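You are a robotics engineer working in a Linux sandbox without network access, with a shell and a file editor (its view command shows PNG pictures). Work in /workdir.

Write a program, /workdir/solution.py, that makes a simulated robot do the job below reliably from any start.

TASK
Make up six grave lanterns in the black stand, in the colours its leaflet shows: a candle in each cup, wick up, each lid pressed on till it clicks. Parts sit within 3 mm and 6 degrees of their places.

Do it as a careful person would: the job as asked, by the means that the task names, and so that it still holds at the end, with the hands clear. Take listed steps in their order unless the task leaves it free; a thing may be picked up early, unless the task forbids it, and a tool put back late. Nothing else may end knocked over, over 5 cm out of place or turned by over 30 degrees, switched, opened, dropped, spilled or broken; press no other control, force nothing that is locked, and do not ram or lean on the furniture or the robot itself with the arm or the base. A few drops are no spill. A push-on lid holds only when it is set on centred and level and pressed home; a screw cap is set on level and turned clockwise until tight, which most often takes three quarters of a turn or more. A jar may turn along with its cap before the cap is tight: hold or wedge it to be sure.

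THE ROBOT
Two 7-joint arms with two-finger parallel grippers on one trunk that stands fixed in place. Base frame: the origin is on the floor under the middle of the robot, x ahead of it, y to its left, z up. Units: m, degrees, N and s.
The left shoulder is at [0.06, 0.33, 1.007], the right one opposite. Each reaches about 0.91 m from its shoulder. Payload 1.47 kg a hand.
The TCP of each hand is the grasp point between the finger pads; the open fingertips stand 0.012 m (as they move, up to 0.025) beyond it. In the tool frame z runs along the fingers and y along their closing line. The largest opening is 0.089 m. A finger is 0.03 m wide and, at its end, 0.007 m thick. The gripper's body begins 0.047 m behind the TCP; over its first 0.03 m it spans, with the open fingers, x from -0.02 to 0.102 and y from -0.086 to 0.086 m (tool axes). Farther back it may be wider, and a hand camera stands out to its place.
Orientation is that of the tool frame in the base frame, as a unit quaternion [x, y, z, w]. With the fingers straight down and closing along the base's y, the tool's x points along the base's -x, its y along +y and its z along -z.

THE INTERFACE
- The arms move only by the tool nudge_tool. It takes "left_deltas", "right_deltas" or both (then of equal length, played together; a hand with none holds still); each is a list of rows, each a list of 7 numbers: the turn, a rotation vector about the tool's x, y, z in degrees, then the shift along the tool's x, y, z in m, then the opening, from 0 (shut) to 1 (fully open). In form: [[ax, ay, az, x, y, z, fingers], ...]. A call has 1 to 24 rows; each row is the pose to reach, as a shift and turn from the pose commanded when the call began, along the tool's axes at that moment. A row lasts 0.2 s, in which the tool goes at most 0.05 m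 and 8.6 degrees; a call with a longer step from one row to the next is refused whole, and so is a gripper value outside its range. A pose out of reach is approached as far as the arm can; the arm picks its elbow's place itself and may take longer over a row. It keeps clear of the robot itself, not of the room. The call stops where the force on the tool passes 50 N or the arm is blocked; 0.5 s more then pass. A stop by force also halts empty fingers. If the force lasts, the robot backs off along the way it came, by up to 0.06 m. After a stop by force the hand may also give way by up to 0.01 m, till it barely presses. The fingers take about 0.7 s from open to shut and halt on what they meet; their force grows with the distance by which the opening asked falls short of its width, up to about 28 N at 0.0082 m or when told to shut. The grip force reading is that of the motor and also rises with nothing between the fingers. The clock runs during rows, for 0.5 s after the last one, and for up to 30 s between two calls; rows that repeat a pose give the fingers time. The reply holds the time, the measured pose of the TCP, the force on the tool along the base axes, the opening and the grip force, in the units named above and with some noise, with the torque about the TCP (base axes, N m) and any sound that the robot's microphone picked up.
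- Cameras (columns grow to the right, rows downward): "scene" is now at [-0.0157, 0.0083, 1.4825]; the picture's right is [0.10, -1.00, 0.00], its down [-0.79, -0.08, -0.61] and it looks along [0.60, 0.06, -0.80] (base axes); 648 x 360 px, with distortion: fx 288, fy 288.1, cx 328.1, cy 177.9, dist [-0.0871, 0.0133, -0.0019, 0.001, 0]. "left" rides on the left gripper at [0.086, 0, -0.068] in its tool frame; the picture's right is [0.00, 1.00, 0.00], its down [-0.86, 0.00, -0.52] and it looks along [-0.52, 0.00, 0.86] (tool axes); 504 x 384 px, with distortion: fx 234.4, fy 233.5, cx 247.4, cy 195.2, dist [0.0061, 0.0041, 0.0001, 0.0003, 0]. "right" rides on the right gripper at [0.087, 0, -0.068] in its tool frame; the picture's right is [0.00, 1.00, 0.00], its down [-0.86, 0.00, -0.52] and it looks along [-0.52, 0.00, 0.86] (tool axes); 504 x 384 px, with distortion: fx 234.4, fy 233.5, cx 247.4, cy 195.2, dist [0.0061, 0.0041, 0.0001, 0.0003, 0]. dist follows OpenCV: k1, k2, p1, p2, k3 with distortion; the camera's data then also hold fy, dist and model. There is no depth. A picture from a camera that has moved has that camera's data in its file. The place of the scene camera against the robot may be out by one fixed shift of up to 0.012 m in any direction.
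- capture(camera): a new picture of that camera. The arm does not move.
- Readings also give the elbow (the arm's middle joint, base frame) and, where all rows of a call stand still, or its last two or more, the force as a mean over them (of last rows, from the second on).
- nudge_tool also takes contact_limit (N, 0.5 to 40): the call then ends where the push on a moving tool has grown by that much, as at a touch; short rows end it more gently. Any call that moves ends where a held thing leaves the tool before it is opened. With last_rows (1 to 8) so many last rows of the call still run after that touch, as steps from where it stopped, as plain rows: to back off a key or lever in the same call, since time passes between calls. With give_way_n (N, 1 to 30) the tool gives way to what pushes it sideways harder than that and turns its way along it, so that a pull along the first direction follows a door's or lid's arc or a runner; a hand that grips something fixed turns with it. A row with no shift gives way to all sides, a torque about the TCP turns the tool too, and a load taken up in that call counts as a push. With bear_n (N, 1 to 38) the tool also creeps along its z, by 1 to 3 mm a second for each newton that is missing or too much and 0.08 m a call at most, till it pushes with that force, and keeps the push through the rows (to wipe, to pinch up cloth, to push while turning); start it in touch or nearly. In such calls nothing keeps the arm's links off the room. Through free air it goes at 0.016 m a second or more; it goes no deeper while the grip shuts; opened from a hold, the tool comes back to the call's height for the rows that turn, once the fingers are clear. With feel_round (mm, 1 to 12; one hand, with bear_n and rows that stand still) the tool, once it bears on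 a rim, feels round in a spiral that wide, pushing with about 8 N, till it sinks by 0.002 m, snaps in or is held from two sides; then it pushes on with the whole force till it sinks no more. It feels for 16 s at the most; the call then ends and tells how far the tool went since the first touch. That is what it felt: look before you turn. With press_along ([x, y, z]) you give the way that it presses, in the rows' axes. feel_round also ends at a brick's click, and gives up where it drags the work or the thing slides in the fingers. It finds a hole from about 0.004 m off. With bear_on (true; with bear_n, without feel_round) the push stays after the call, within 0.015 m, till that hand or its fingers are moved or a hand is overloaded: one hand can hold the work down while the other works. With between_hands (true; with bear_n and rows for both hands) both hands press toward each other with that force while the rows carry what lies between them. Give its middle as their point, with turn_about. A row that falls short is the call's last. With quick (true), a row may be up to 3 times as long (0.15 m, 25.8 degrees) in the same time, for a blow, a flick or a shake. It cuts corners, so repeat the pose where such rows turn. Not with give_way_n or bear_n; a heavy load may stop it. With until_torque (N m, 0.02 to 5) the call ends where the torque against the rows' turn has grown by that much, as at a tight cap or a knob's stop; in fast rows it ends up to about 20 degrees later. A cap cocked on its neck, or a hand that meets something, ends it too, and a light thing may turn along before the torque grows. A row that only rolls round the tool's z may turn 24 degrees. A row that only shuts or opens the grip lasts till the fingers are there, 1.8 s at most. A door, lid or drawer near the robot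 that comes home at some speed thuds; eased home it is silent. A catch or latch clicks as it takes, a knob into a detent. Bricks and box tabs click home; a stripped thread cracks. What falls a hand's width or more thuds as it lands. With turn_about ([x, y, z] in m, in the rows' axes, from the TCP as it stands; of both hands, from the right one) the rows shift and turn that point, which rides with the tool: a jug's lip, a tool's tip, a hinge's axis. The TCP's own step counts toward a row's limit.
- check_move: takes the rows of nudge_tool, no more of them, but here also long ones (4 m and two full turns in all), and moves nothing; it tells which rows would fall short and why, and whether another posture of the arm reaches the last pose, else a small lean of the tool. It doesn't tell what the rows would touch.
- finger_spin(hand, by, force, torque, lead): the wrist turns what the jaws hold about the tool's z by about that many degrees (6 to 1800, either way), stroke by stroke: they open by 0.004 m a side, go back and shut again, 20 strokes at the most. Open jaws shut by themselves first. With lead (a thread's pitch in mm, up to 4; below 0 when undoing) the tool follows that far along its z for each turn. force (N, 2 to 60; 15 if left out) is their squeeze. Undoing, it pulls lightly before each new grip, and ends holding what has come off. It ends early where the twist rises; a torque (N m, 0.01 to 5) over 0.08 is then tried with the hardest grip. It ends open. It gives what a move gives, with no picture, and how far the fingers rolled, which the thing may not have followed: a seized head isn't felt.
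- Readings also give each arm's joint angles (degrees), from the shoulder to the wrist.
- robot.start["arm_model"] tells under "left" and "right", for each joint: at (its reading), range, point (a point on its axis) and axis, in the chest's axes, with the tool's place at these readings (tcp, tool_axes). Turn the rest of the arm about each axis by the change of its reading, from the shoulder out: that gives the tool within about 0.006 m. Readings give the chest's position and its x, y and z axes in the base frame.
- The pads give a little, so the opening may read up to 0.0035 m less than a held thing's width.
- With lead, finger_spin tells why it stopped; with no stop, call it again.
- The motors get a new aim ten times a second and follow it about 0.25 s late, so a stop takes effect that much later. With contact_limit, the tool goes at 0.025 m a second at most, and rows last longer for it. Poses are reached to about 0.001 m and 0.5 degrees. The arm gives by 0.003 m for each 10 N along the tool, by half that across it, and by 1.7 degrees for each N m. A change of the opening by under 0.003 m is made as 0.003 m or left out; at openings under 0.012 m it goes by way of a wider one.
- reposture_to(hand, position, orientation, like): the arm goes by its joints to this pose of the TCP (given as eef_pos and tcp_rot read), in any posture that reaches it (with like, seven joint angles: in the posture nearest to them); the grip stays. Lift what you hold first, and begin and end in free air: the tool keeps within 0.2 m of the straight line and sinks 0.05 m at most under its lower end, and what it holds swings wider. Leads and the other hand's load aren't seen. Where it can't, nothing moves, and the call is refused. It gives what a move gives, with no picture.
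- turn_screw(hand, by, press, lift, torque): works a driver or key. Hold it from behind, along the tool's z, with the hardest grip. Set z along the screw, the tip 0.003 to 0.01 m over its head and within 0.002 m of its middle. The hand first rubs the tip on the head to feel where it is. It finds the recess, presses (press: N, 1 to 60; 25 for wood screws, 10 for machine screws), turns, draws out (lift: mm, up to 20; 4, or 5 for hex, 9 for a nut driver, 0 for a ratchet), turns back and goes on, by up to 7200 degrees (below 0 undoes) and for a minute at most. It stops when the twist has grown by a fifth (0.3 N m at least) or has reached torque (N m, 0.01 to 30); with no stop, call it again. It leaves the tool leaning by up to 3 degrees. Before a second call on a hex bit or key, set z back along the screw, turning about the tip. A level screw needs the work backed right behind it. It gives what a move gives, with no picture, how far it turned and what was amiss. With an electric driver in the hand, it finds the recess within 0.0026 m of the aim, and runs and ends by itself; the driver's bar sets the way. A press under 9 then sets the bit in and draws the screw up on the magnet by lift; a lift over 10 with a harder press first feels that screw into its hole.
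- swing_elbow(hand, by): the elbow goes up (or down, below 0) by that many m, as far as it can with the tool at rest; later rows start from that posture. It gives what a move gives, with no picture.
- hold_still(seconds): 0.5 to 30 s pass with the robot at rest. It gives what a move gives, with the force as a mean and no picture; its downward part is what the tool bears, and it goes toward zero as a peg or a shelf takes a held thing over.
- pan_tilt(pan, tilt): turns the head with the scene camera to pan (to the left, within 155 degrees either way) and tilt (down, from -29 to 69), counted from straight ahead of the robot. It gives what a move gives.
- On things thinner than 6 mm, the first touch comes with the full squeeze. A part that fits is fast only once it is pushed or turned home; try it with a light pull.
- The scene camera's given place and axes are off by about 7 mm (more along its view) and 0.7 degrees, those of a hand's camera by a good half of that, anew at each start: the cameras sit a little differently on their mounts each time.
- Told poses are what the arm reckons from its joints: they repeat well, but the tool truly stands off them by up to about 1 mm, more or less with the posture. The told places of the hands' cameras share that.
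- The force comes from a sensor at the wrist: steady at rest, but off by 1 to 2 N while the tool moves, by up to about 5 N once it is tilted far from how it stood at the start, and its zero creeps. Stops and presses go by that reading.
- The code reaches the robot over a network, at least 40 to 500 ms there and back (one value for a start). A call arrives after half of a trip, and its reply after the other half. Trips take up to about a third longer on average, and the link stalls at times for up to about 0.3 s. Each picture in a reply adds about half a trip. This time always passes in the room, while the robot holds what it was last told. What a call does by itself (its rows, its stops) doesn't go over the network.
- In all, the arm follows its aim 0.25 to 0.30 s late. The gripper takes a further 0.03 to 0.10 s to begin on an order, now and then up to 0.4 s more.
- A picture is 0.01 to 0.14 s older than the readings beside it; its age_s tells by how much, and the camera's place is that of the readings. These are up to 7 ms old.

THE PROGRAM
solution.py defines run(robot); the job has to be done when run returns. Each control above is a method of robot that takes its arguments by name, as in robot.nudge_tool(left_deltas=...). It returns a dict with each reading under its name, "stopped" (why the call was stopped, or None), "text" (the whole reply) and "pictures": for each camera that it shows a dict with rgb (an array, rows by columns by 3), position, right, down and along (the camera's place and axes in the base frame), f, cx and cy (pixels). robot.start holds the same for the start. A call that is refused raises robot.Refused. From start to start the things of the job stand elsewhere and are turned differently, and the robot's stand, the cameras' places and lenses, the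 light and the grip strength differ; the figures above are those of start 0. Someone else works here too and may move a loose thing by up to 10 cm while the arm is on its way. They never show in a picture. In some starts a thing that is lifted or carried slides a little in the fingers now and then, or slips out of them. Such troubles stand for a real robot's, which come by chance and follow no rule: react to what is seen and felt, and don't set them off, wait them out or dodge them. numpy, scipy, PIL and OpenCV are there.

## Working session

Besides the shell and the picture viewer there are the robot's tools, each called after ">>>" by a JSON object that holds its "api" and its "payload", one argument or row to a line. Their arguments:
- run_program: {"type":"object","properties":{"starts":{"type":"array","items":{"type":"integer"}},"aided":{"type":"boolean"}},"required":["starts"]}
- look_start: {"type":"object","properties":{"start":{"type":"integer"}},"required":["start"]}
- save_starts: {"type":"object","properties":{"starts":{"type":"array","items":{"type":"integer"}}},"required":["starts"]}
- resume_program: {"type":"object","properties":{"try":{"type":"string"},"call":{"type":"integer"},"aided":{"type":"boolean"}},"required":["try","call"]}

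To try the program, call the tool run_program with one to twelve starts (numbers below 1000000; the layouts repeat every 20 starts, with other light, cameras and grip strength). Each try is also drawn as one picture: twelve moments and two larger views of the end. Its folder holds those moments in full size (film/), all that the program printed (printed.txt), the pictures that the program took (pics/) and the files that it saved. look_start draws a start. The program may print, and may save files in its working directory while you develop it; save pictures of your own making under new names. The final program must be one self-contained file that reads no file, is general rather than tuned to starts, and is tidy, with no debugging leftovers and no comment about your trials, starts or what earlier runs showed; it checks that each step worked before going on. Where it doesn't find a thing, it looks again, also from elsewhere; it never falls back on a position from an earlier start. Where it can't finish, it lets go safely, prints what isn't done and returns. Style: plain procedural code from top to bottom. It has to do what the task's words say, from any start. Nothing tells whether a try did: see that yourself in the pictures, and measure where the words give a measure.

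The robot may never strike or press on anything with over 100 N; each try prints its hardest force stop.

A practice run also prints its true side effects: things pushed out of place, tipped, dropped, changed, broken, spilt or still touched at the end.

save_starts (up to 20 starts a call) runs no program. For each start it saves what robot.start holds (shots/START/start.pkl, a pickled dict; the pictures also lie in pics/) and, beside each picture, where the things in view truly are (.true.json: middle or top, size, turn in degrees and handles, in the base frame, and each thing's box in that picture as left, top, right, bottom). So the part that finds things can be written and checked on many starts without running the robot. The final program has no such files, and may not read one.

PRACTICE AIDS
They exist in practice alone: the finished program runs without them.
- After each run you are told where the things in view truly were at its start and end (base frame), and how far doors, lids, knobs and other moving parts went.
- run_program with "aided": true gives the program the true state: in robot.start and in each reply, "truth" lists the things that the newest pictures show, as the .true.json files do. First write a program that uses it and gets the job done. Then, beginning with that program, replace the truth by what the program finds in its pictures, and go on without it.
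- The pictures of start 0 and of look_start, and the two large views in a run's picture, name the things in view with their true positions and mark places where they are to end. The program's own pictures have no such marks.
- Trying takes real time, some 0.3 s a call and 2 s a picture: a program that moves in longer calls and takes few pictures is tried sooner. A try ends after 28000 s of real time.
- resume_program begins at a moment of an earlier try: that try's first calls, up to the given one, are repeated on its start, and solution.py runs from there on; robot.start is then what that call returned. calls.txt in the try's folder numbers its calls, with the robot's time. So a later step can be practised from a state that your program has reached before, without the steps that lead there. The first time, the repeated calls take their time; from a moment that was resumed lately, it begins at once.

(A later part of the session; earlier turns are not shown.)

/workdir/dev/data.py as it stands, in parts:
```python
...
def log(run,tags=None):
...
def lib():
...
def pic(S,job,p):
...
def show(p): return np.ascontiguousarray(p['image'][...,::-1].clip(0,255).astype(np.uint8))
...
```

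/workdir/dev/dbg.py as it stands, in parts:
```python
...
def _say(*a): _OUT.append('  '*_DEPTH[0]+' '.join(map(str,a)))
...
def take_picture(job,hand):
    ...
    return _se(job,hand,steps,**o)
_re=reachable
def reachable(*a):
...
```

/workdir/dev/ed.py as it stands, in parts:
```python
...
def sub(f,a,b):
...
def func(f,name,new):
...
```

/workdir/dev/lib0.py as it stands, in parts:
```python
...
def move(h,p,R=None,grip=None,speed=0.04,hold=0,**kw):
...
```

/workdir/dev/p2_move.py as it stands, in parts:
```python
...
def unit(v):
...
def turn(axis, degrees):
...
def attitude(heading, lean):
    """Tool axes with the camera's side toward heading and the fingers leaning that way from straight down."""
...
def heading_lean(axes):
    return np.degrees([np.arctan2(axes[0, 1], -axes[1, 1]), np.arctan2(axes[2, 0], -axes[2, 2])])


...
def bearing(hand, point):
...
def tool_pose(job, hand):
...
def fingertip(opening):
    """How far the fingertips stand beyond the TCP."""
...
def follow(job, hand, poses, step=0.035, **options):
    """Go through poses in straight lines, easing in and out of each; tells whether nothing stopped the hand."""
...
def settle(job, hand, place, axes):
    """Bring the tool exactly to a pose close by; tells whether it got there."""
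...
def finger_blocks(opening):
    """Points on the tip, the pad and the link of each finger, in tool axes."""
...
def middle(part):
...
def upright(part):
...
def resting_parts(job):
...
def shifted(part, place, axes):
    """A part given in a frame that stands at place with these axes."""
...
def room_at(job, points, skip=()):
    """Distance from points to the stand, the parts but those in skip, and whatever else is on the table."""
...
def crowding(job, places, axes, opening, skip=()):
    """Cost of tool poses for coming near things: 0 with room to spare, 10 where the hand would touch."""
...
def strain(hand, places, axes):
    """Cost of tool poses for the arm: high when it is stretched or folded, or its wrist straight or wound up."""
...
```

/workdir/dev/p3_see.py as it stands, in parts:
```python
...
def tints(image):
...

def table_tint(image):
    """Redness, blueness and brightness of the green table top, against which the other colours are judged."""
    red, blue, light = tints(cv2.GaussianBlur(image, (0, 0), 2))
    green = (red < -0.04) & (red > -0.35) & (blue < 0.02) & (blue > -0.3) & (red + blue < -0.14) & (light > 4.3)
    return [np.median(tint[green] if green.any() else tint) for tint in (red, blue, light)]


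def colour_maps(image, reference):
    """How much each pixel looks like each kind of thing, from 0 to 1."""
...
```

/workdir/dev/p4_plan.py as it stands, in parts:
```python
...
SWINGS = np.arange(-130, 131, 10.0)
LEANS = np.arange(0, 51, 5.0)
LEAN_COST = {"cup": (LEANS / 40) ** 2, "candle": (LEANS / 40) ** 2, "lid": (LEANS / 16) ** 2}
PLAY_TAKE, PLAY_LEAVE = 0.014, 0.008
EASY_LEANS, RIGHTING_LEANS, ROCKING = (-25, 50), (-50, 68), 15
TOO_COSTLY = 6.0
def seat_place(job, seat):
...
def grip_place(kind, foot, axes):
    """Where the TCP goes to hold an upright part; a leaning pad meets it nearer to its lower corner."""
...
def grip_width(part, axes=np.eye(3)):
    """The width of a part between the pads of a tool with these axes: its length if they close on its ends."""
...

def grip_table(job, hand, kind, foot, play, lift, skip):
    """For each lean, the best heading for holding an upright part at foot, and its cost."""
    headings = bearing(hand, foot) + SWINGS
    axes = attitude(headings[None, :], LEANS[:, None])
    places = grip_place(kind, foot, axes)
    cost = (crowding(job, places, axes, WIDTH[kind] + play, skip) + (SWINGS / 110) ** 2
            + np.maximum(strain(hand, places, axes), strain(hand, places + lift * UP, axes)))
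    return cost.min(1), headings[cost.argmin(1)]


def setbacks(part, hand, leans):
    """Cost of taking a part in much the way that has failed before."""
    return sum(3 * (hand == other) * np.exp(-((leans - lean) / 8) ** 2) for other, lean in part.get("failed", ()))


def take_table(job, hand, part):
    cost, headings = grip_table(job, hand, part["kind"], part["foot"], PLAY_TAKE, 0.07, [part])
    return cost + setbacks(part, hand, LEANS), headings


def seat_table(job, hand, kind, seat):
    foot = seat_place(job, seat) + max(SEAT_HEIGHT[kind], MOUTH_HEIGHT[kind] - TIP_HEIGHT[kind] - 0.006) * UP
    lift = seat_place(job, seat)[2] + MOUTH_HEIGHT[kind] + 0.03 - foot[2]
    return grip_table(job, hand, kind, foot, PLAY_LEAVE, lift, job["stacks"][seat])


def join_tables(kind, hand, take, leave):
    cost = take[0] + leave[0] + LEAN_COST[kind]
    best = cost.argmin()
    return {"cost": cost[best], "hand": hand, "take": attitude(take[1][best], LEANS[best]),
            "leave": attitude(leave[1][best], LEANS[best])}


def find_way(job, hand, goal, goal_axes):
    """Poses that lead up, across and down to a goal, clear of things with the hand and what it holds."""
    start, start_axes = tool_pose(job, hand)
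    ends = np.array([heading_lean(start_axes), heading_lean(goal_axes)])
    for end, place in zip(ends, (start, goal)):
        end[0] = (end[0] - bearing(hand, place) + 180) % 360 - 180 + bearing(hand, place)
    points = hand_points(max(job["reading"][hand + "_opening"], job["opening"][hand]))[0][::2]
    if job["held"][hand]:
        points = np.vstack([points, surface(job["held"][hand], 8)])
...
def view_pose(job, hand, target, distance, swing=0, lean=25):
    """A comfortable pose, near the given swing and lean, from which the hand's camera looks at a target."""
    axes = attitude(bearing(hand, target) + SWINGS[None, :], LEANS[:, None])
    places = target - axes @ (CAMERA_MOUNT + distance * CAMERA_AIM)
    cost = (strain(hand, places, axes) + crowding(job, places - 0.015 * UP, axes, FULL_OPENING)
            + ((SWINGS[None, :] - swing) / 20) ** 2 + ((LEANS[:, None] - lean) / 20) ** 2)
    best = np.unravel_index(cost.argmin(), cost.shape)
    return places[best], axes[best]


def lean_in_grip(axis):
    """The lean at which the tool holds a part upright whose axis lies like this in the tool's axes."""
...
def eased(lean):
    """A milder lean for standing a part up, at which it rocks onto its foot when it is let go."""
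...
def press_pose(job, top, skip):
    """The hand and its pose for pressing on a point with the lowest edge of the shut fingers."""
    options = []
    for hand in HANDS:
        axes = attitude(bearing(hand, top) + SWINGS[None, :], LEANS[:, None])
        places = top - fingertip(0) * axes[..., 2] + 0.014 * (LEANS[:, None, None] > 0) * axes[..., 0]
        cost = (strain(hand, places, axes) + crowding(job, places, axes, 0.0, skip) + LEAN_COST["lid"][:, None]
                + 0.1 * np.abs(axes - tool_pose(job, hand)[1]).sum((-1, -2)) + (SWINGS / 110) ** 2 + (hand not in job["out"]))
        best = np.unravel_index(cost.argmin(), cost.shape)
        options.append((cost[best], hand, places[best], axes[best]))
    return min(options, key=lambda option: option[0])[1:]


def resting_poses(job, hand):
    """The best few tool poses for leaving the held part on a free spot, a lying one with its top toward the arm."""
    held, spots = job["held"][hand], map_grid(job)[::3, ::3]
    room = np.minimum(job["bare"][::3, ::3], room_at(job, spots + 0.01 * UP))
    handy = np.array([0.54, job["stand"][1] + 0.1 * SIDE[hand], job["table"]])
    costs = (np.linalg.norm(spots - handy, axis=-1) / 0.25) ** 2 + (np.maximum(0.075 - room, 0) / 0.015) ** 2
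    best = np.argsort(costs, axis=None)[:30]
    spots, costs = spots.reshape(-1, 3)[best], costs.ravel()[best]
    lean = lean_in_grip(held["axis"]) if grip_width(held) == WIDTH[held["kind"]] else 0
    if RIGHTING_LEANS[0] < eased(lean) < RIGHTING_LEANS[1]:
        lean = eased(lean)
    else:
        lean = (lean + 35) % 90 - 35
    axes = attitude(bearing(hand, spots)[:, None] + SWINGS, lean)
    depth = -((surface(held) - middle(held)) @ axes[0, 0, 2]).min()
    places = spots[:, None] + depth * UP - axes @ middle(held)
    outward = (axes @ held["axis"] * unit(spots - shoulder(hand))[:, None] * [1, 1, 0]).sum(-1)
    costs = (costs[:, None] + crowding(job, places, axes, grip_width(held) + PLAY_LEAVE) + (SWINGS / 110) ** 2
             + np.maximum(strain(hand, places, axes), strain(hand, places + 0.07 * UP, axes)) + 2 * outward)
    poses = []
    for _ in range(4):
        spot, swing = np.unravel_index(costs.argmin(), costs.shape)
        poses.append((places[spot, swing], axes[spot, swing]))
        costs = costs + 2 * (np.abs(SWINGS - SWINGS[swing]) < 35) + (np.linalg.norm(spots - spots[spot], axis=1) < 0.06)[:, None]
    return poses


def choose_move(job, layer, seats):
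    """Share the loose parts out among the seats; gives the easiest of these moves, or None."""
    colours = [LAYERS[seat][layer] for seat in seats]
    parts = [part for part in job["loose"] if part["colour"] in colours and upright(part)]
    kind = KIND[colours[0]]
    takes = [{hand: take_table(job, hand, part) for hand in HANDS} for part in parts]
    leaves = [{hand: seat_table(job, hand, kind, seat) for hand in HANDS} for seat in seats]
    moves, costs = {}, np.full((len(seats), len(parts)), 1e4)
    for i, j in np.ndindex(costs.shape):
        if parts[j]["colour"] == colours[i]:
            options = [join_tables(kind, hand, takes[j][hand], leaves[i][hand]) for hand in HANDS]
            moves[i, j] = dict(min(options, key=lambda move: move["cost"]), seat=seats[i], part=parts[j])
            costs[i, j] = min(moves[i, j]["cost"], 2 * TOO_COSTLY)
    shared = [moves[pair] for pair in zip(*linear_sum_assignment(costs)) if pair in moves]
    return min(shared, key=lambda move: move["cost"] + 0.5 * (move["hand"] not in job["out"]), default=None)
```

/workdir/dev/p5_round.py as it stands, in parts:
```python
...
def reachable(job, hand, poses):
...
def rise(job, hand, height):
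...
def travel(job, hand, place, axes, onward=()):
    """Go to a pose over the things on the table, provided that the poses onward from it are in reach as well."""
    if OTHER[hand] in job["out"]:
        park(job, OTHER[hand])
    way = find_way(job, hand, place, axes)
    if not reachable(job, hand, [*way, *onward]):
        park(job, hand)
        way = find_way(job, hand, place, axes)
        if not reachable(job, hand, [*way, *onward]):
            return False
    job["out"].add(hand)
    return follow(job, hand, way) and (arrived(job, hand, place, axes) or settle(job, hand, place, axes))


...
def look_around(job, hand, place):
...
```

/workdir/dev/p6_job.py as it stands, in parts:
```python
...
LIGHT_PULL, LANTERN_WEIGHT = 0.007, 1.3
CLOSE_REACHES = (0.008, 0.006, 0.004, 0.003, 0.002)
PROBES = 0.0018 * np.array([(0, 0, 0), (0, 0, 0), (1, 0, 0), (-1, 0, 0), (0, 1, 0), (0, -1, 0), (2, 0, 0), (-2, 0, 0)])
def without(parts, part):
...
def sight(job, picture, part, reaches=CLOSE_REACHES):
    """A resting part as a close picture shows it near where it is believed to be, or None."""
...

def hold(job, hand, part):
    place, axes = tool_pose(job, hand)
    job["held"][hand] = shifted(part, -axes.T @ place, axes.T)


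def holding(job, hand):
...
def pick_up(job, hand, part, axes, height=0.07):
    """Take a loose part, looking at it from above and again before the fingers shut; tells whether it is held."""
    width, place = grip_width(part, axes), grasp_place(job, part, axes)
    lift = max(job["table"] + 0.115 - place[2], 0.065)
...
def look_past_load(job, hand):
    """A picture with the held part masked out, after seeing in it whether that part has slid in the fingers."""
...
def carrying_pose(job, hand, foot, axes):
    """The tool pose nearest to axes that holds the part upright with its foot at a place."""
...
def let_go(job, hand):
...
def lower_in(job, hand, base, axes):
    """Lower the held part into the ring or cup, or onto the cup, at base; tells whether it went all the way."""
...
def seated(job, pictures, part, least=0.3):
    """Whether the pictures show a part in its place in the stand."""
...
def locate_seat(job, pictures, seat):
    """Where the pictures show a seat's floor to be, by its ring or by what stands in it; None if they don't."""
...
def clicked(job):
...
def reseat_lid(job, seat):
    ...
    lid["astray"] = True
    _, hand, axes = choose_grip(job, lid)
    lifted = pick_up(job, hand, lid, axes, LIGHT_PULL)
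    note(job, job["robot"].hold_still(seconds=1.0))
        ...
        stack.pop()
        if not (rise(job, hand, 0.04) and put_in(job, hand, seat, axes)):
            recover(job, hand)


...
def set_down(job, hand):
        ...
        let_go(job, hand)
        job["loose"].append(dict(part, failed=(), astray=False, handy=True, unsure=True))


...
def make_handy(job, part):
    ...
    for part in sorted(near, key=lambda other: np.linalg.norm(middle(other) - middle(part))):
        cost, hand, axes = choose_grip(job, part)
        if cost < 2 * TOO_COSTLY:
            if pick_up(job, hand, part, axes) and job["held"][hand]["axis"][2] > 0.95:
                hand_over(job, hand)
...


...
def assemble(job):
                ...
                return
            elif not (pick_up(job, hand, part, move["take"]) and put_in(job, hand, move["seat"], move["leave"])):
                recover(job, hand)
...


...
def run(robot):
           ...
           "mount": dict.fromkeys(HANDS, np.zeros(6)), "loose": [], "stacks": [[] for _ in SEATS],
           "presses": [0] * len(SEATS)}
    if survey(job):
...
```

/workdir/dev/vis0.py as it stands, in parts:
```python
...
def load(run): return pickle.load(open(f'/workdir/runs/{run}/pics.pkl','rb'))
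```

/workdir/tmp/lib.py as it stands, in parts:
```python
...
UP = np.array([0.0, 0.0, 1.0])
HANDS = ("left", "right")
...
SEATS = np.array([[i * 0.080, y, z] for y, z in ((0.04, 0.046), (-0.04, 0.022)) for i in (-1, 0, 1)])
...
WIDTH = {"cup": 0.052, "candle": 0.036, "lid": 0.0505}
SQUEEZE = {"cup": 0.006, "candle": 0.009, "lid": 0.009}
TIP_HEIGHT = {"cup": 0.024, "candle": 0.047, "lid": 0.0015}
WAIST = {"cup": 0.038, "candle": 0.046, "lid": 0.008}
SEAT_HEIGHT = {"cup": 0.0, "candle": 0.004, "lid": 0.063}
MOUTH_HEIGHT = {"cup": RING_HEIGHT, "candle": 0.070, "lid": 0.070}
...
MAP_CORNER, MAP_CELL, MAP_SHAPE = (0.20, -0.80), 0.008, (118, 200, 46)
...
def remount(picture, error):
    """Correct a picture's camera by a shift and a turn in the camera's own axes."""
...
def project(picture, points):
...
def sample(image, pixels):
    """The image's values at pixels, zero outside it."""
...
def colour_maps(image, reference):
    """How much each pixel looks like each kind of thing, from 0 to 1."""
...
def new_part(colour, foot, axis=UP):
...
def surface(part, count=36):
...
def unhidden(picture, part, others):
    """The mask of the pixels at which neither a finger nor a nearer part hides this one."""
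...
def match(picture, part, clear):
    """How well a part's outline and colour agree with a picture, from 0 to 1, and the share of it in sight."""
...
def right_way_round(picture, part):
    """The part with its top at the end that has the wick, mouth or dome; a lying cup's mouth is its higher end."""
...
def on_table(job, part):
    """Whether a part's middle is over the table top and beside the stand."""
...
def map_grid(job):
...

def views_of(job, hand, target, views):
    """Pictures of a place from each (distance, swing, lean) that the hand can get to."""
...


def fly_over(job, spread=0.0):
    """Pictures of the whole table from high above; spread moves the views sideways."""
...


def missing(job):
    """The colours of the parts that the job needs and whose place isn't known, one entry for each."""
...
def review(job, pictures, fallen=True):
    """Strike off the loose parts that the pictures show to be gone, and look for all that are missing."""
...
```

```bash
cd /workdir/dev; mkdir -p old; cp p*.py old/; python - <<'E'
from ed import *
P='p4_plan.py';J='p6_job.py'
func('p3_see.py','table_tint','''
def table_tint(image):
    """Redness, blueness and brightness of the table top, the greenest large area, against which colours are judged."""
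    red, blue, light = tints(cv2.GaussianBlur(image, (0, 0), 2))
    lit, green = light > np.median(light) - 0.5, -red - 0.7 * blue
    table = lit & (np.abs(green - np.percentile(green[lit], 88)) < 0.07)
    return [np.median(tint[table]) for tint in (red, blue, light)]
''')
func(P,'grasp_place','''
def way_up(axes):
    """The steepest direction along the pads."""
    return unit(UP - axes[..., 1] * axes[..., 2:, 1])


def grasp_place(job, part, axes, along):
    """Where the TCP goes to take a fallen part: by its sides at along from its foot, or by its ends above the wick."""
    kind, width = part["kind"], grip_width(part, axes)[..., None]
    x, y, z = np.moveaxis(axes, -1, 0)
    tip = np.where(width == WIDTH[kind], part["foot"] + along[..., None] * part["axis"] + 0.011 * z,
                   middle(part) + 0.012 * np.clip(x[..., 2:] / 0.7, -1, 1) * x)
    floor = np.where(width == WIDTH[kind], job["table"] + 0.0025, middle(part)[2] + 0.0035)
    lowest = tip[..., 2:] - 0.015 * np.abs(x[..., 2:]) - (width / 2 + 0.011) * np.abs(y[..., 2:])
    return tip + np.maximum(floor - lowest, 0) * way_up(axes) - fingertip(width) * z


def setbacks(job, hand, places, axes):
    """Cost of tool poses for being much like ones at which this hand has failed."""
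    return sum(4 * np.exp(-(((places - place)[..., :2] / 0.05) ** 2).sum(-1) - (((axes - tried) / 0.35) ** 2).sum((-1, -2)))
               for place, tried in job["failed"][hand])


def effort(job, hand, places, axes, lift=0.0):
    """Cost for the arm of tool poses from which it is to rise by lift."""
    return np.maximum(strain(hand, places, axes), strain(hand, places + lift * UP, axes)) + setbacks(job, hand, places, axes)
''')
s=open(P).read();a=s.index('def setbacks(part, hand, leans)');b=s.index('def find_way')
open(P,'w').write(s[:a]+'''def take_table(job, hand, part):
    return grip_table(job, hand, part["kind"], part["foot"], PLAY_TAKE, 0.07, [part], LEANS)


def seat_table(job, hand, kind, seat, leans=LEANS):
    foot = seat_place(job, seat) + max(SEAT_HEIGHT[kind], MOUTH_HEIGHT[kind] - TIP_HEIGHT[kind] - 0.006) * UP
    lift = seat_place(job, seat)[2] + MOUTH_HEIGHT[kind] + 0.03 - foot[2]
    return grip_table(job, hand, kind, foot, PLAY_LEAVE, lift, job["stacks"][seat], leans)


def join_tables(part, hand, take, leave):
    """The grip whose lean suits both the taking and the leaving of a part best."""
    cost = take[0] + leave[0] + LEAN_COST[part["kind"]]
    axes = attitude(take[1][cost.argmin()], LEANS[cost.argmin()])
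    return {"cost": cost.min(), "hand": hand, "part": part, "grip": (grip_place(part["kind"], part["foot"], axes), axes)}


'''+s[b:])
func(P,'grip_table','''
def grip_table(job, hand, kind, foot, play, lift, skip, leans):
    """For each lean, the cost of the best heading for holding an upright part at foot, and that heading."""
    headings = bearing(hand, foot) + SWINGS
    axes = attitude(headings[None, :], leans[:, None])
    places = grip_place(kind, foot, axes)
    cost = crowding(job, places, axes, WIDTH[kind] + play, skip) + effort(job, hand, places, axes, lift) + SWING_COST
    return cost.min(1), headings[cost.argmin(1)]
''')
sub(P,'LEANS = np.arange(0, 51, 5.0)\n','SWING_COST = (SWINGS / 110) ** 2\nLEANS = np.arange(0, 51, 5.0)\n')
func(P,'choose_grip','''
def grips_on(job, part):
    """Tool places and axes for taking a part as it rests, and their costs: least where it can be stood up at once."""
    kind, lying = part["kind"], abs(part["axis"][2]) < 0.5
    alongs = WAIST[kind] + np.array([0, -0.015, -0.030] if lying and kind != "lid" else [0])
    headings = np.degrees(np.arctan2(part["axis"][1], part["axis"][0])) + np.arange(0, 360, 10)
    heading, lean, along, roll = (values.ravel() for values in
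                                  np.meshgrid(headings, np.arange(-35, 61, 5), alongs, ROLLS if lying else [0]))
    axes = Rotation.from_rotvec(roll[:, None] * part["axis"], degrees=True).as_matrix() @ attitude(heading, lean)
    skew, held = (axes[..., 1] @ part["axis"]) ** 2, lean_in_grip(part["axis"] @ axes)
    regrip = ((eased(held) - np.clip(held, *EASY_LEANS)) / 9) ** 2 * (np.abs(held) < 168) + ((along - WAIST[kind]) / 0.015) ** 2
    by_ends = 4.5 + 200 * (1 - skew) + 100 * ((kind == "lid") | (along != WAIST[kind]) | (roll != 0))
    costs = np.minimum(np.minimum(regrip, 4) + 60 * skew + (roll / 16) ** 2, by_ends) + (lean / 50) ** 2
    places = grip_place(kind, part["foot"], axes) if upright(part) else grasp_place(job, part, axes, along)
    return places[costs < 9], axes[costs < 9], costs[costs < 9]


def choose_grip(job, part):
    """Cost, hand and tool pose of the best grip on a part as it rests."""
    places, axes, costs = grips_on(job, part)
    widths, options = grip_width(part, axes), []
    for width in np.unique(widths):
        costs[widths == width] += crowding(job, places[widths == width], axes[widths == width], width + PLAY_TAKE, [part])
    for hand in HANDS:
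        swings = (heading_lean(axes)[0] - bearing(hand, part["foot"]) + 180) % 360 - 180
        cost = costs + effort(job, hand, places, axes, 0.08) + (swings / 110) ** 4
        options.append((cost.min(), hand, (places[cost.argmin()], axes[cost.argmin()])))
    return min(options, key=lambda option: option[0])
''')
sub(P,'PLAY_TAKE, PLAY_LEAVE =','ROLLS = (0, -18, 18)\nPLAY_TAKE, PLAY_LEAVE =')
sub('p2_move.py','np.arctan2(axes[0, 1], -axes[1, 1]), np.arctan2(axes[2, 0], -axes[2, 2])','np.arctan2(axes[..., 0, 1], -axes[..., 1, 1]), np.arctan2(axes[..., 2, 0], -axes[..., 2, 2])')
sub(P,'cost = (strain(hand, places, axes) + crowding(job, places - 0.015','cost = (effort(job, hand, places, axes) + crowding(job, places - 0.015')
sub(P,'cost = (strain(hand, places, axes) + crowding(job, places, axes, 0.0, skip)','cost = (effort(job, hand, places, axes) + crowding(job, places, axes, 0.0, skip)')
sub(P,'.sum((-1, -2)) + (SWINGS / 110) ** 2 + (hand','.sum((-1, -2)) + SWING_COST + (hand')
sub(P,'''PLAY_LEAVE) + (SWINGS / 110) ** 2
             + np.maximum(strain(hand, places, axes), strain(hand, places + 0.07 * UP, axes)) + 2 * outward)''','''PLAY_LEAVE) + SWING_COST
             + effort(job, hand, places, axes, 0.07) + 2 * outward)''')
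sub(P,'''    lean = lean_in_grip(held["axis"]) if grip_width(held) == WIDTH[held["kind"]] else 0
    if RIGHTING_LEANS[0] < eased(lean) < RIGHTING_LEANS[1]:
        lean = eased(lean)
    else:
        lean = (lean + 35) % 90 - 35
    axes = attitude(bearing(hand, spots)[:, None] + SWINGS, lean)
''','''    axes = attitude(bearing(hand, spots)[:, None] + SWINGS, resting_lean(held))
''')
sub(P,'def resting_poses(','''def resting_lean(held):
    """The lean for setting a held part down: upright, else lying, else as it was, with the fingers off the table."""
    lean, width = lean_in_grip(held["axis"]), grip_width(held)
    fingers = np.vstack([finger[0] for finger in finger_blocks(width)])
    for option in (eased(lean), (lean + 35) % 90 - 35) if width == WIDTH[held["kind"]] else (0,):
        up = attitude(0, option)[2]
        if RIGHTING_LEANS[0] < option < RIGHTING_LEANS[1] and (fingers @ up).min() > (surface(held) @ up).min() - 0.004:
            return option
    return heading_lean(held["taken"][1])[1]


def resting_poses(''')
sub(P,'''join_tables(kind, hand, takes[j][hand], leaves[i][hand]) for hand in HANDS]''','''join_tables(parts[j], hand, takes[j][hand], leaves[i][hand]) for hand in HANDS]''')
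sub(P,'seat=seats[i], part=parts[j])','seat=seats[i])')
sub('p5_round.py','''        if not reachable(job, hand, [*way, *onward]):
            return False''','''        if not reachable(job, hand, [*way, *onward]):
            job["failed"][hand].append([*way, *onward][-1])
            return False''')
func(J,'pick_up','''
def pick_up(job, hand, part, grip, height=0.07):
    """Take a part, looking at it from above and again before the fingers shut; tells whether it is held."""
    place, axes = grip
    width, lift = grip_width(part, axes), max(job["table"] + 0.115 - place[2], 0.065) * way_up(axes)
    job["opening"][hand] = width + PLAY_TAKE
    if not travel(job, hand, place + lift, axes, [grip]):
        return False
    picture = take_picture(job, hand)
    seen = sight(job, picture, part, CLOSE_REACHES[1:] if part.get("astray") else (0.02, 0.014, *CLOSE_REACHES))
    if not seen:
        job["loose"] = without(job["loose"], part)
        look_around(job, hand, place)
        return False
    believed = dict(part)
    part.update(right_way_round(picture, seen) if part.get("unsure") else seen, unsure=False)
    shift = (middle(part) - middle(believed)) * [1, 1, 0]
    if np.linalg.norm(shift) > 0.008 or part["axis"] @ believed["axis"] < 0.988:
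        return False
    place = place + shift
    settle(job, hand, place + lift, axes)
    if follow(job, hand, [(place, axes)], step=0.005, contact_limit=5) and settle(job, hand, place, axes):
        if still_there(job, take_picture(job, hand), part):
            tare = job["reading"][hand + "_contact_force"][2]
            if abs(set_fingers(job, hand, width - SQUEEZE[part["kind"]]) - width) < 0.0035:
                job["loose"] = without(job["loose"], part)
                hold(job, hand, dict(part, taken=(place, axes), tare=tare))
                return rise(job, hand, height) and holding(job, hand)
            set_fingers(job, hand, width + PLAY_TAKE)
    job["failed"][hand].append((place, axes))
    follow(job, hand, [(place + lift, axes)], step=0.02)
    return False
''')
sub(J,'def hold(job','''def still_there(job, picture, part):
    """Whether a part is where it was last seen, as far as a picture from right over it can tell."""
    if part.get("astray") or match(picture, part, unhidden(picture, part, without(resting_parts(job), part)))[1] < 0.45:
        return True
    seen = sight(job, picture, part)
    return bool(seen) and np.linalg.norm(middle(seen) - middle(part)) < 0.004


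def hold(job''')
func(J,'put_in','''
def approach_seat(job, hand, seat):
    """Carry the held part to where the camera sees a seat past it; tells whether it got there."""
    held = job["held"][hand]
    lean = lean_in_grip(held["axis"])
    for _ in range(4):
        (cost,), (heading,) = seat_table(job, hand, held["kind"], seat, np.array([lean]))
        mouth = seat_place(job, seat) + (MOUTH_HEIGHT[held["kind"]] + 0.005) * UP
        place, axes = carrying_pose(job, hand, mouth, attitude(heading, lean))
        short = place - 0.04 * attitude(heading, 0)[:, 0] + 0.02 * UP
        for _ in range(20):
            short[2] += 0.005 * (room_at(job, surface(shifted(held, short, axes), 8)).min() < 0.018)
        if cost > 3 * TOO_COSTLY or not holding(job, hand):
            return False
        if travel(job, hand, short, axes, [(place, axes)]):
            return holding(job, hand)
    return False


def put_in(job, hand, seat):
    """Carry the held part to a seat and leave it there; where it meets a rim, look again and try beside that."""
    colour, kind = job["held"][hand]["colour"], job["held"][hand]["kind"]
    for probe in PROBES:
        if not approach_seat(job, hand, seat):
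            return False
        base, axes = locate_seat(job, [look_past_load(job, hand)], seat), tool_pose(job, hand)[1]
        if base is None or np.linalg.norm(base - seat_place(job, seat)) > 0.005:
            job["doubt"] = True
            return False
        job["heard"] = ""
        if holding(job, hand) and lower_in(job, hand, base + attitude(heading_lean(axes)[0], 0) @ probe, axes):
            let_go(job, hand)
            part = dict(new_part(colour, base + SEAT_HEIGHT[kind] * UP), clicked=kind == "lid" and clicked(job))
            job["stacks"][seat].append(part)
            job["doubt"] = not seated(job, [take_picture(job, hand)], part)
            return True
    return False
''')
sub(J,'''    _, hand, axes = choose_grip(job, lid)
    lifted = pick_up(job, hand, lid, axes, LIGHT_PULL)''','''    _, hand, grip = choose_grip(job, lid)
    lifted = pick_up(job, hand, lid, grip, LIGHT_PULL)''')
sub(J,'put_in(job, hand, seat, axes)):','put_in(job, hand, seat)):')
sub(J,'''cost, hand, axes = choose_grip(job, part)''','''cost, hand, grip = choose_grip(job, part)''')
sub(J,'if pick_up(job, hand, part, axes) and','if pick_up(job, hand, part, grip) and')
sub(J,'move["take"]) and put_in(job, hand, move["seat"], move["leave"])','move["grip"]) and put_in(job, hand, move["seat"])')
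sub(J,'dict(part, failed=(), astray=False','dict(part, astray=False')
sub(J,'"presses": [0] * len(SEATS)}','"presses": [0] * len(SEATS), "failed": {hand: [] for hand in HANDS}}')
sub('dbg.py','_re=reachable','''_sf=set_fingers
def set_fingers(job,hand,o):
    c=o<job['opening'][hand] and o>0;r=_sf(job,hand,o)
    if c:_say('grip %.1f'%(r*1000))
    return r
_re=reachable''')
E
./build.sh dbg.py
cat > t12.py <<'E'
from data import *
import time,collections
S=lib();rng=np.random.default_rng(1);cases=[]
for run in sorted(glob.glob('/workdir/runs/016_*'))+[f'/workdir/runs/021_start{s}' for s in (51,52,53,54,55,57,58,59,61)]:
    L=pickle.load(open(run+'/log.pkl','rb'))
    for p in L:
        job=pickle.loads(p['state'])
        if sum(map(len,job['stacks']))==6: break
    job.update({k:v.astype(float) for k,v in pickle.load(open(run+'/map.pkl','rb')).items()},failed={h:[] for h in S.HANDS});job.setdefault('top',job['bare']>0)
    for c in [q for q in job['loose'] if q['kind']=='candle']*2:
        j=dict(job,loose=S.without(job['loose'],c));a=rng.uniform(0,6.283);d=np.array([np.cos(a),np.sin(a),0]);b=a+1.571+rng.normal(0,.4);ax=np.array([np.cos(b),np.sin(b),0]);part=None
        for t in np.arange(0,rng.uniform(.02,.2),.002):
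            q=S.new_part('white',c['foot']+t*d+[0,0,.018]-.032*ax,ax)
            pts=np.vstack([S.surface(q,12)[:12]+k*ax for k in np.linspace(0,.064,6)])
            if S.room_at(j,pts).min()<.0015: break
            part=q
        if part is not None and S.on_table(j,part): cases.append((run[-2:],j,part))
print(len(cases))
def ev(j,part):
    c,h,(p,a)=S.choose_grip(j,part);return c,float(S.crowding(j,p,a,S.grip_width(part,a)+S.PLAY_TAKE,[part])),('end' if S.grip_width(part,a)>.05 else 'roll' if abs(a[2,1])>.1 else 'side')
for rolls in ((0,),(0,-18,18)):
    S.ROLLS=rolls;t=time.time();R=[ev(j,p) for r,j,p in cases];C=[ev(dict(j,loose=[]),p) for r,j,p in cases]
    for n,X in (('as is',R),('cleared',C)): print(rolls,n,'cost<12',np.mean([x[0]<12 for x in X]).round(3),'<9',np.mean([x[0]<9 for x in X]).round(3),'roomy',np.mean([x[0]<12 and x[1]<4 for x in X]).round(3),collections.Counter(x[2] for x in X))
    print((time.time()-t)/len(cases)/2)
for (r,j,p),x in zip(cases,C):
    if x[0]>9: print(r,np.round(x[:2],1),x[2],S.middle(p)[:2].round(2),'local',((S.middle(p)-j['stand'][:3])@S.turn('z',j['stand'][3]))[:2].round(3),(p['axis']@S.turn('z',j['stand'][3]))[:2].round(1))
E
python t12.py
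```

```text
1680 ../solution.py
203
(0,) as is cost<12 0.887 <9 0.837 roomy 0.867 Counter({'side': 141, 'end': 62})
(0,) cleared cost<12 0.911 <9 0.882 roomy 0.906 Counter({'side': 158, 'end': 45})
0.03705238062759925
(0, -18, 18) as is cost<12 0.931 <9 0.901 roomy 0.921 Counter({'side': 92, 'roll': 65, 'end': 46})
(0, -18, 18) cleared cost<12 0.941 <9 0.921 roomy 0.931 Counter({'side': 119, 'roll': 49, 'end': 35})
0.10468021989455951
42 [12.5  6.1] end [ 0.73 -0.08] local [0.167 0.104] [-0.9 -0.5]
42 [69.4  0.1] roll [0.98 0.49] local [-0.421  0.318] [-0.3 -0.9]
42 [13.7  0.9] roll [0.93 0.53] local [-0.464  0.266] [-0.1 -1. ]
44 [24.3 15.2] roll [ 0.88 -0.23] local [0.254 0.284] [-0.8 -0.5]
45 [10.8  5. ] end [0.89 0.3 ] local [-0.316  0.233] [-1.   0.1]
46 [21.1 15.2] side [ 0.69 -0.12] local [0.14  0.078] [ 0.2 -1. ]
47 [33. 25.] end [0.91 0.27] local [-0.311  0.196] [-1.  -0.2]
49 [14.5  9.2] end [ 0.75 -0.07] local [0.165 0.132] [-1.  -0.1]
50 [11.5  3. ] end [ 0.75 -0.03] local [0.177 0.096] [-1.   0.1]
52 [198.7  25. ] end [ 1.   -0.07] local [0.187 0.342] [-1.  -0.1]
55 [27.2  0. ] roll [ 0.91 -0.2 ] local [0.313 0.259] [-0.9  0.4]
57 [9.1 3.7] roll [ 0.72 -0.14] local [0.158 0.066] [-0.7 -0.7]
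58 [12.   1.5] side [0.61 0.51] local [-0.442 -0.028] [ 0.4 -0.9]
59 [11.7  4.6] roll [ 0.72 -0.01] local [-0.052 -0.14 ] [ 0.4 -0.9]
59 [15.5  4. ] end [0.69 0.05] local [ 0.006 -0.108] [-1.   0.3]
61 [12.6  5.4] roll [ 0.72 -0.11] local [0.163 0.1  ] [-0.8 -0.5]
```

```bash
cd /workdir/dev; sed -i 's|(roll / 16) \*\* 2|(roll / 10) ** 2|' p4_plan.py; python - <<'E'
from data import *
S=lib();R=[]
for f in sorted(glob.glob('/workdir/runs/0[12]*/log.pkl')):
    L=pickle.load(open(f,'rb'))
    if not L or 'state' not in L[-1]: continue
    old=pickle.loads(L[-1]['state'])['tint']
    for h in old:
        p=[p for p in L if p['cam']==h][0];im=cv2.GaussianBlur(cv2.imdecode(p['png'],1).astype(np.float32),(0,0),.7);n=np.array(S.table_tint(im))
        R.append((*n,S.colour_maps(im,n)['table'].mean()))
        if np.abs(n-old[h])[:2].max()>.008: print(f[14:25],h,np.round(old[h],3),n.round(3))
R=np.array(R);print(len(R),R.min(0).round(2),R.max(0).round(2),R.std(0).round(3))
R=[]
for s in list(range(20))+list(range(100,120)):
    d=pickle.load(open(f'/workdir/shots/{s}/start.pkl','rb'))
    for h in S.HANDS:
        im=np.asarray(d['pictures'][h]['rgb'],np.float32);n=S.table_tint(im);m=cv2.erode(S.colour_maps(cv2.GaussianBlur(im,(0,0),2),n)['table'],np.ones((9,9)))>.9
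        R.append((s,h=='left',*n,m.mean(),(im-cv2.GaussianBlur(im,(0,0),2))[m].std()))
R=np.array(R);print(R.min(0).round(2),R.max(0).round(2),R.std(0).round(3))
for k in (2,3,4,6): o=R[:,k].argsort();print(k,R[o[:3]][:,[0,1,k]].round(2).tolist(),R[o[-3:]][:,[0,1,k]].round(2).tolist())
E
```

```text
017_start31 left [-0.045 -0.147  5.033] [-0.02  -0.183  5.   ]
017_start31 right [-0.052 -0.144  5.032] [-0.024 -0.164  4.98 ]
021_start56 left [ 0.156 -0.176  4.949] [ 0.021 -0.189  5.01 ]
86 [-0.26 -0.19  4.83  0.19] [ 0.02 -0.03  5.18  0.42] [0.036 0.029 0.078 0.069]
[ 0.    0.   -0.19 -0.16  4.79  0.11  1.11] [119.     1.    -0.06  -0.05   5.35   0.33   2.98] [50.331  0.5    0.025  0.024  0.096  0.051  0.48 ]
2 [[103.0, 0.0, -0.19], [106.0, 0.0, -0.18], [15.0, 1.0, -0.17]] [[19.0, 1.0, -0.07], [6.0, 0.0, -0.07], [1.0, 1.0, -0.06]]
3 [[108.0, 1.0, -0.16], [1.0, 1.0, -0.16], [19.0, 1.0, -0.16]] [[106.0, 0.0, -0.05], [9.0, 0.0, -0.05], [2.0, 0.0, -0.05]]
4 [[19.0, 1.0, 4.79], [110.0, 0.0, 4.82], [109.0, 1.0, 4.87]] [[105.0, 0.0, 5.22], [105.0, 1.0, 5.22], [14.0, 1.0, 5.35]]
6 [[6.0, 0.0, 1.11], [112.0, 0.0, 1.11], [3.0, 1.0, 1.16]] [[103.0, 0.0, 2.7], [105.0, 1.0, 2.74], [2.0, 1.0, 2.98]]
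```

```bash
cd /workdir/dev; python - <<'E'
from data import *
S=lib()
for f in sorted(glob.glob('/workdir/runs/0[12][16789]*/log.pkl')):
    L=pickle.load(open(f,'rb'));M=pickle.load(open(f.replace('log','map'),'rb'));job=pickle.loads(L[-1]['state']);g=S.map_grid(job)[M['bare']>.02];out=''
    for h in S.HANDS:
        R=[]
        for i,p in enumerate(L[:110]):
            if p['cam']!=h: continue
            S.remount(p,job['mount'][h]);im=cv2.GaussianBlur(cv2.imdecode(p['png'],1).astype(np.float32),(0,0),2);v=S.sample(im,S.project(p,g));v=v[v.min(1)>40]
            if len(v)>300 and p['tag'] in('fly_over','views_of'): R.append([np.median(t) for t in S.tints(v)])
        R=np.array(R);out+=' %s %s ptp %s'%(h[0],R[0].round(2),np.ptp(R,axis=0).round(2))
        if f[23:25] in('56','31'): print(R[:,0].round(2))
    if np.ptp(R,axis=0)[:2].max()>.04 or f[23:25] in('56','31','40'): print(f[14:25],out)
E
```

```text
011_start21  l [-0.1  -0.13  4.82] ptp [0.07 0.04 0.37] r [-0.1  -0.1   5.02] ptp [0.1  0.03 0.36]
016_start40  l [-0.13 -0.11  4.96] ptp [0.04 0.02 0.33] r [-0.09 -0.13  4.91] ptp [0.05 0.02 0.19]
016_start42  l [-0.05 -0.15  4.95] ptp [0.11 0.03 0.23] r [-0.13 -0.08  5.11] ptp [0.11 0.02 0.36]
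016_start43  l [-0.14 -0.08  4.98] ptp [0.07 0.02 0.19] r [-0.15 -0.06  4.98] ptp [0.07 0.02 0.19]
016_start44  l [-0.11 -0.1   4.93] ptp [0.08 0.03 0.23] r [-0.15 -0.07  4.93] ptp [0.11 0.03 0.16]
016_start45  l [-0.12 -0.09  5.  ] ptp [0.08 0.03 0.19] r [-0.11 -0.06  5.04] ptp [0.12 0.03 0.26]
016_start46  l [-0.1  -0.09  5.  ] ptp [0.09 0.04 0.2 ] r [-0.13 -0.08  4.87] ptp [0.06 0.02 0.15]
016_start47  l [-0.08 -0.11  4.88] ptp [0.09 0.04 0.26] r [-0.1  -0.1   4.92] ptp [0.11 0.03 0.16]
016_start48  l [-0.14 -0.09  5.14] ptp [0.07 0.04 0.34] r [-0.11 -0.1   4.96] ptp [0.06 0.04 0.37]
016_start49  l [-0.13 -0.09  4.88] ptp [0.05 0.03 0.22] r [-0.08 -0.06  5.12] ptp [0.08 0.03 0.41]
016_start50  l [-0.11 -0.08  4.99] ptp [0.06 0.01 0.3 ] r [-0.13 -0.03  5.12] ptp [0.13 0.02 0.33]
[-0.01 -0.01 -0.01 -0.01 -0.01 -0.01  0.01  0.01 -0.   -0.02 -0.02 -0.02 -0.01 -0.01 -0.03]
[-0.01 -0.01  0.01 -0.02 -0.01 -0.02 -0.   -0.    0.07 -0.   -0.    0.01 -0.01 -0.01  0.01 -0.01 -0.02  0.   -0.01 -0.02 -0.   -0.02 -0.02 -0.01 -0.02 -0.01 -0.02 -0.02 -0.03 -0.   -0.01 -0.02 -0.  ]
017_start31  l [-0.01 -0.18  4.99] ptp [0.04 0.05 0.26] r [-0.01 -0.15  4.94] ptp [0.1  0.05 0.33]
017_start33  l [-0.17 -0.05  4.81] ptp [0.06 0.03 0.27] r [-0.14 -0.05  4.95] ptp [0.13 0.03 0.32]
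018_start35  l [-0.14 -0.05  4.92] ptp [0.08 0.03 0.27] r [-0.13 -0.07  4.89] ptp [0.11 0.03 0.29]
018_start37  l [-0.16 -0.05  5.08] ptp [0.09 0.04 0.27] r [-0.09 -0.1   4.9 ] ptp [0.09 0.04 0.23]
018_start38  l [-0.14 -0.1   4.86] ptp [0.06 0.05 0.28] r [-0.13 -0.1   5.  ] ptp [0.1  0.05 0.22]
019_start32  l [-0.11 -0.09  4.95] ptp [0.1  0.06 0.25] r [-0.18 -0.06  5.12] ptp [0.09 0.02 0.24]
019_start34  l [-0.14 -0.1   4.99] ptp [0.07 0.06 0.31] r [-0.1  -0.1   5.03] ptp [0.06 0.04 0.37]
019_start36  l [-0.1  -0.12  5.02] ptp [0.04 0.05 0.23] r [-0.12 -0.09  5.02] ptp [0.06 0.05 0.25]
019_start39  l [-0.11 -0.08  4.94] ptp [0.08 0.06 0.21] r [-0.13 -0.08  5.08] ptp [0.08 0.03 0.17]
021_start51  l [-0.1  -0.1   4.94] ptp [0.03 0.03 0.18] r [-0.1  -0.11  4.98] ptp [0.12 0.04 0.4 ]
021_start52  l [-0.1  -0.11  5.05] ptp [0.08 0.04 0.2 ] r [-0.12 -0.07  4.99] ptp [0.06 0.02 0.23]
021_start53  l [-0.1  -0.11  5.05] ptp [0.09 0.05 0.26] r [-0.23 -0.02  5.03] ptp [0.1  0.03 0.35]
021_start54  l [-0.1  -0.14  4.89] ptp [0.05 0.06 0.18] r [-0.12 -0.09  4.96] ptp [0.09 0.05 0.2 ]
021_start55  l [-0.12 -0.1   4.98] ptp [0.06 0.02 0.28] r [-0.12 -0.07  5.05] ptp [0.12 0.02 0.22]
[0.07 0.05 0.15 0.16 0.11 0.05 0.05 0.13 0.04 0.07 0.06 0.15 0.16 0.11 0.04 0.07 0.05 0.15 0.15 0.11 0.05 0.09 0.04 0.15 0.15 0.11 0.05 0.07 0.06 0.15 0.16 0.11 0.04]
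[-0.09 -0.11 -0.01 -0.11 -0.1  -0.12 -0.1  -0.09 -0.01 -0.09 -0.1  -0.03 -0.13 -0.12 -0.12 -0.09 -0.11 -0.01 -0.1  -0.11 -0.12 -0.08 -0.1   0.   -0.05 -0.08 -0.1  -0.08 -0.1  -0.03 -0.13 -0.12 -0.12]
021_start56  l [ 0.07 -0.16  5.01] ptp [0.12 0.06 0.2 ] r [-0.09 -0.09  4.92] ptp [0.14 0.03 0.29]
021_start57  l [-0.14 -0.08  5.  ] ptp [0.04 0.02 0.21] r [-0.05 -0.12  4.94] ptp [0.1  0.04 0.2 ]
021_start58  l [-0.16 -0.08  4.96] ptp [0.07 0.01 0.32] r [-0.13 -0.09  4.98] ptp [0.13 0.03 0.27]
021_start59  l [-0.13 -0.08  4.89] ptp [0.06 0.04 0.26] r [-0.12 -0.08  5.06] ptp [0.09 0.03 0.2 ]
021_start61  l [-0.11 -0.11  4.91] ptp [0.09 0.03 0.33] r [-0.08 -0.08  5.01] ptp [0.12 0.03 0.21]
```

>>> {"api": "save_starts", "payload": {
  "starts": [56,31]
}}

```text
shots/56: start.pkl, pics/000_scene.true.json, pics/000_right.true.json, pics/000_left.true.json
shots/31: start.pkl, pics/000_scene.true.json, pics/000_right.true.json, pics/000_left.true.json
```

```bash
cd /workdir/dev; rm -f ../tmp/*.png; python - <<'E'
from data import *
S=lib()
for s in (56,31):
    d=pickle.load(open(f'/workdir/shots/{s}/start.pkl','rb'));print([np.round(S.table_tint(np.asarray(d['pictures'][h]['rgb'],np.float32)),2) for h in S.HANDS])
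L=log('021_start56');job=pickle.loads(L[20]['state']);job['tint']={};P=[pic(S,job,p) for p in L[:18]]
print([np.round(S.table_tint(p['image'])[:2],2).tolist() for p in P[:12]])
t=lambda p:np.hstack([show(p),(np.dstack([p['white'],p['table']*.6+p['white']*.4,np.maximum(p['white'],p['gold'])])*255).astype(np.uint8)])
cv2.imwrite('/workdir/tmp/a.png',cv2.resize(np.vstack([np.hstack([t(P[a]),t(P[b])]) for a,b in((0,2),(3,4),(5,8),(13,14))]),None,fx=.7,fy=.7))
job.update(loose=[],top=np.ones(S.MAP_SHAPE[:2]));S.review(job,P,False);print(S.missing(job),[round(p['score'],2) for p in job['loose']])
E
```

```text
[array([ 0.03, -0.18,  5.03], dtype=float32), array([-0.13, -0.1 ,  4.94], dtype=float32)]
[array([-0.02, -0.18,  4.93], dtype=float32), array([-0.03, -0.16,  4.93], dtype=float32)]
[[0.019999999552965164, -0.1899999976158142], [0.029999999329447746, -0.1899999976158142], [0.019999999552965164, -0.1899999976158142], [0.019999999552965164, -0.20000000298023224], [0.029999999329447746, -0.20000000298023224], [0.029999999329447746, -0.1899999976158142], [-0.12999999523162842, -0.10000000149011612], [-0.12999999523162842, -0.09000000357627869], [-0.14000000059604645, -0.10000000149011612], [-0.14000000059604645, -0.10000000149011612], [-0.12999999523162842, -0.10000000149011612], [-0.12999999523162842, -0.09000000357627869]]
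[] [0.99, 0.99, 0.98, 0.98, 0.97, 0.97, 0.96, 0.95, 0.95, 0.93, 0.93, 0.92, 0.9, 0.9, 0.87, 0.86, 0.84, 0.83]
```

View /workdir/tmp/a.png

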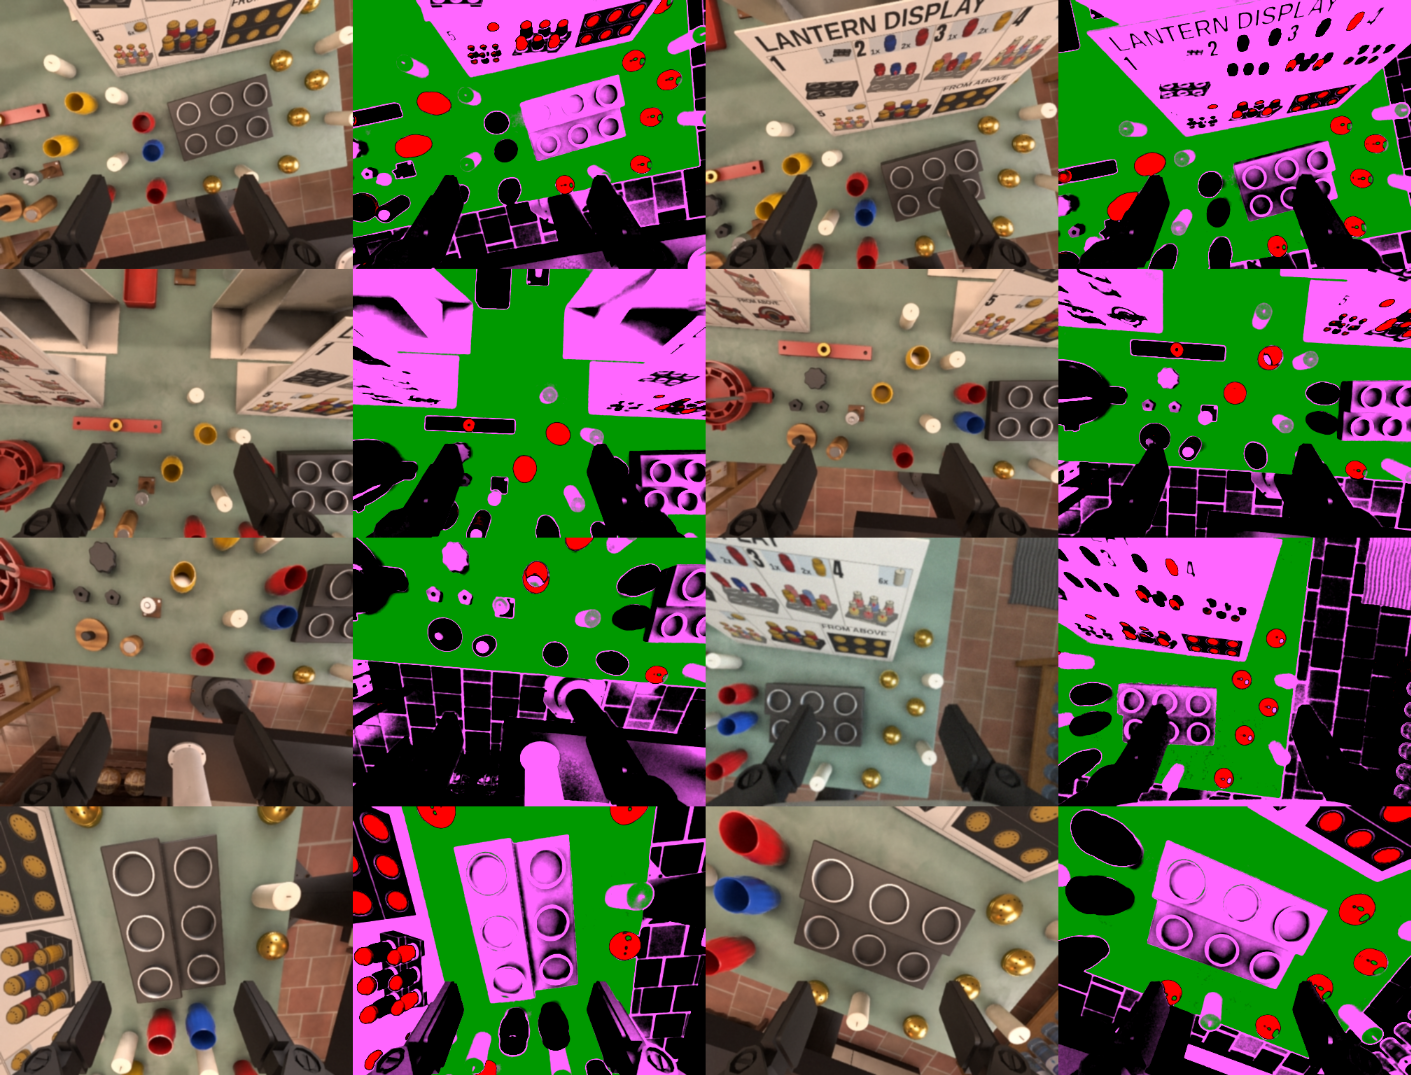

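>>> {"api": "save_starts", "payload": {
  "starts": [120,121,122,123,124,125,126,127,128,129,130,131,132,133,134,135,136,137,138,139]
}}

```text
shots/120: start.pkl, pics/000_scene.true.json, pics/000_right.true.json, pics/000_left.true.json
shots/121: start.pkl, pics/000_scene.true.json, pics/000_right.true.json, pics/000_left.true.json
shots/122: start.pkl, pics/000_scene.true.json, pics/000_right.true.json, pics/000_left.true.json
shots/123: start.pkl, pics/000_scene.true.json, pics/000_right.true.json, pics/000_left.true.json
shots/124: start.pkl, pics/000_scene.true.json, pics/000_right.true.json, pics/000_left.true.json
shots/125: start.pkl, pics/000_scene.true.json, pics/000_right.true.json, pics/000_left.true.json
shots/126: start.pkl, pics/000_scene.true.json, pics/000_right.true.json, pics/000_left.true.json
shots/127: start.pkl, pics/000_scene.true.json, pics/000_right.true.json, pics/000_left.true.json
shots/128: start.pkl, pics/000_scene.true.json, pics/000_right.true.json, pics/000_left.true.json
shots/129: start.pkl, pics/000_scene.true.json, pics/000_right.true.json, pics/000_left.true.json
shots/130: start.pkl, pics/000_scene.true.json, pics/000_right.true.json, pics/000_left.true.json
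shots/131: start.pkl, pics/000_scene.true.json, pics/000_right.true.json, pics/000_left.true.json
shots/132: start.pkl, pics/000_scene.true.json, pics/000_right.true.json, pics/000_left.true.json
shots/133: start.pkl, pics/000_scene.true.json, pics/000_right.true.json, pics/000_left.true.json
shots/134: start.pkl, pics/000_scene.true.json, pics/000_right.true.json, pics/000_left.true.json
shots/135: start.pkl, pics/000_scene.true.json, pics/000_right.true.json, pics/000_left.true.json
shots/136: start.pkl, pics/000_scene.true.json, pics/000_right.true.json, pics/000_left.true.json
shots/137: start.pkl, pics/000_scene.true.json, pics/000_right.true.json, pics/000_left.true.json
shots/138: start.pkl, pics/000_scene.true.json, pics/000_right.true.json, pics/000_left.true.json
shots/139: start.pkl, pics/000_scene.true.json, pics/000_right.true.json, pics/000_left.true.json
```

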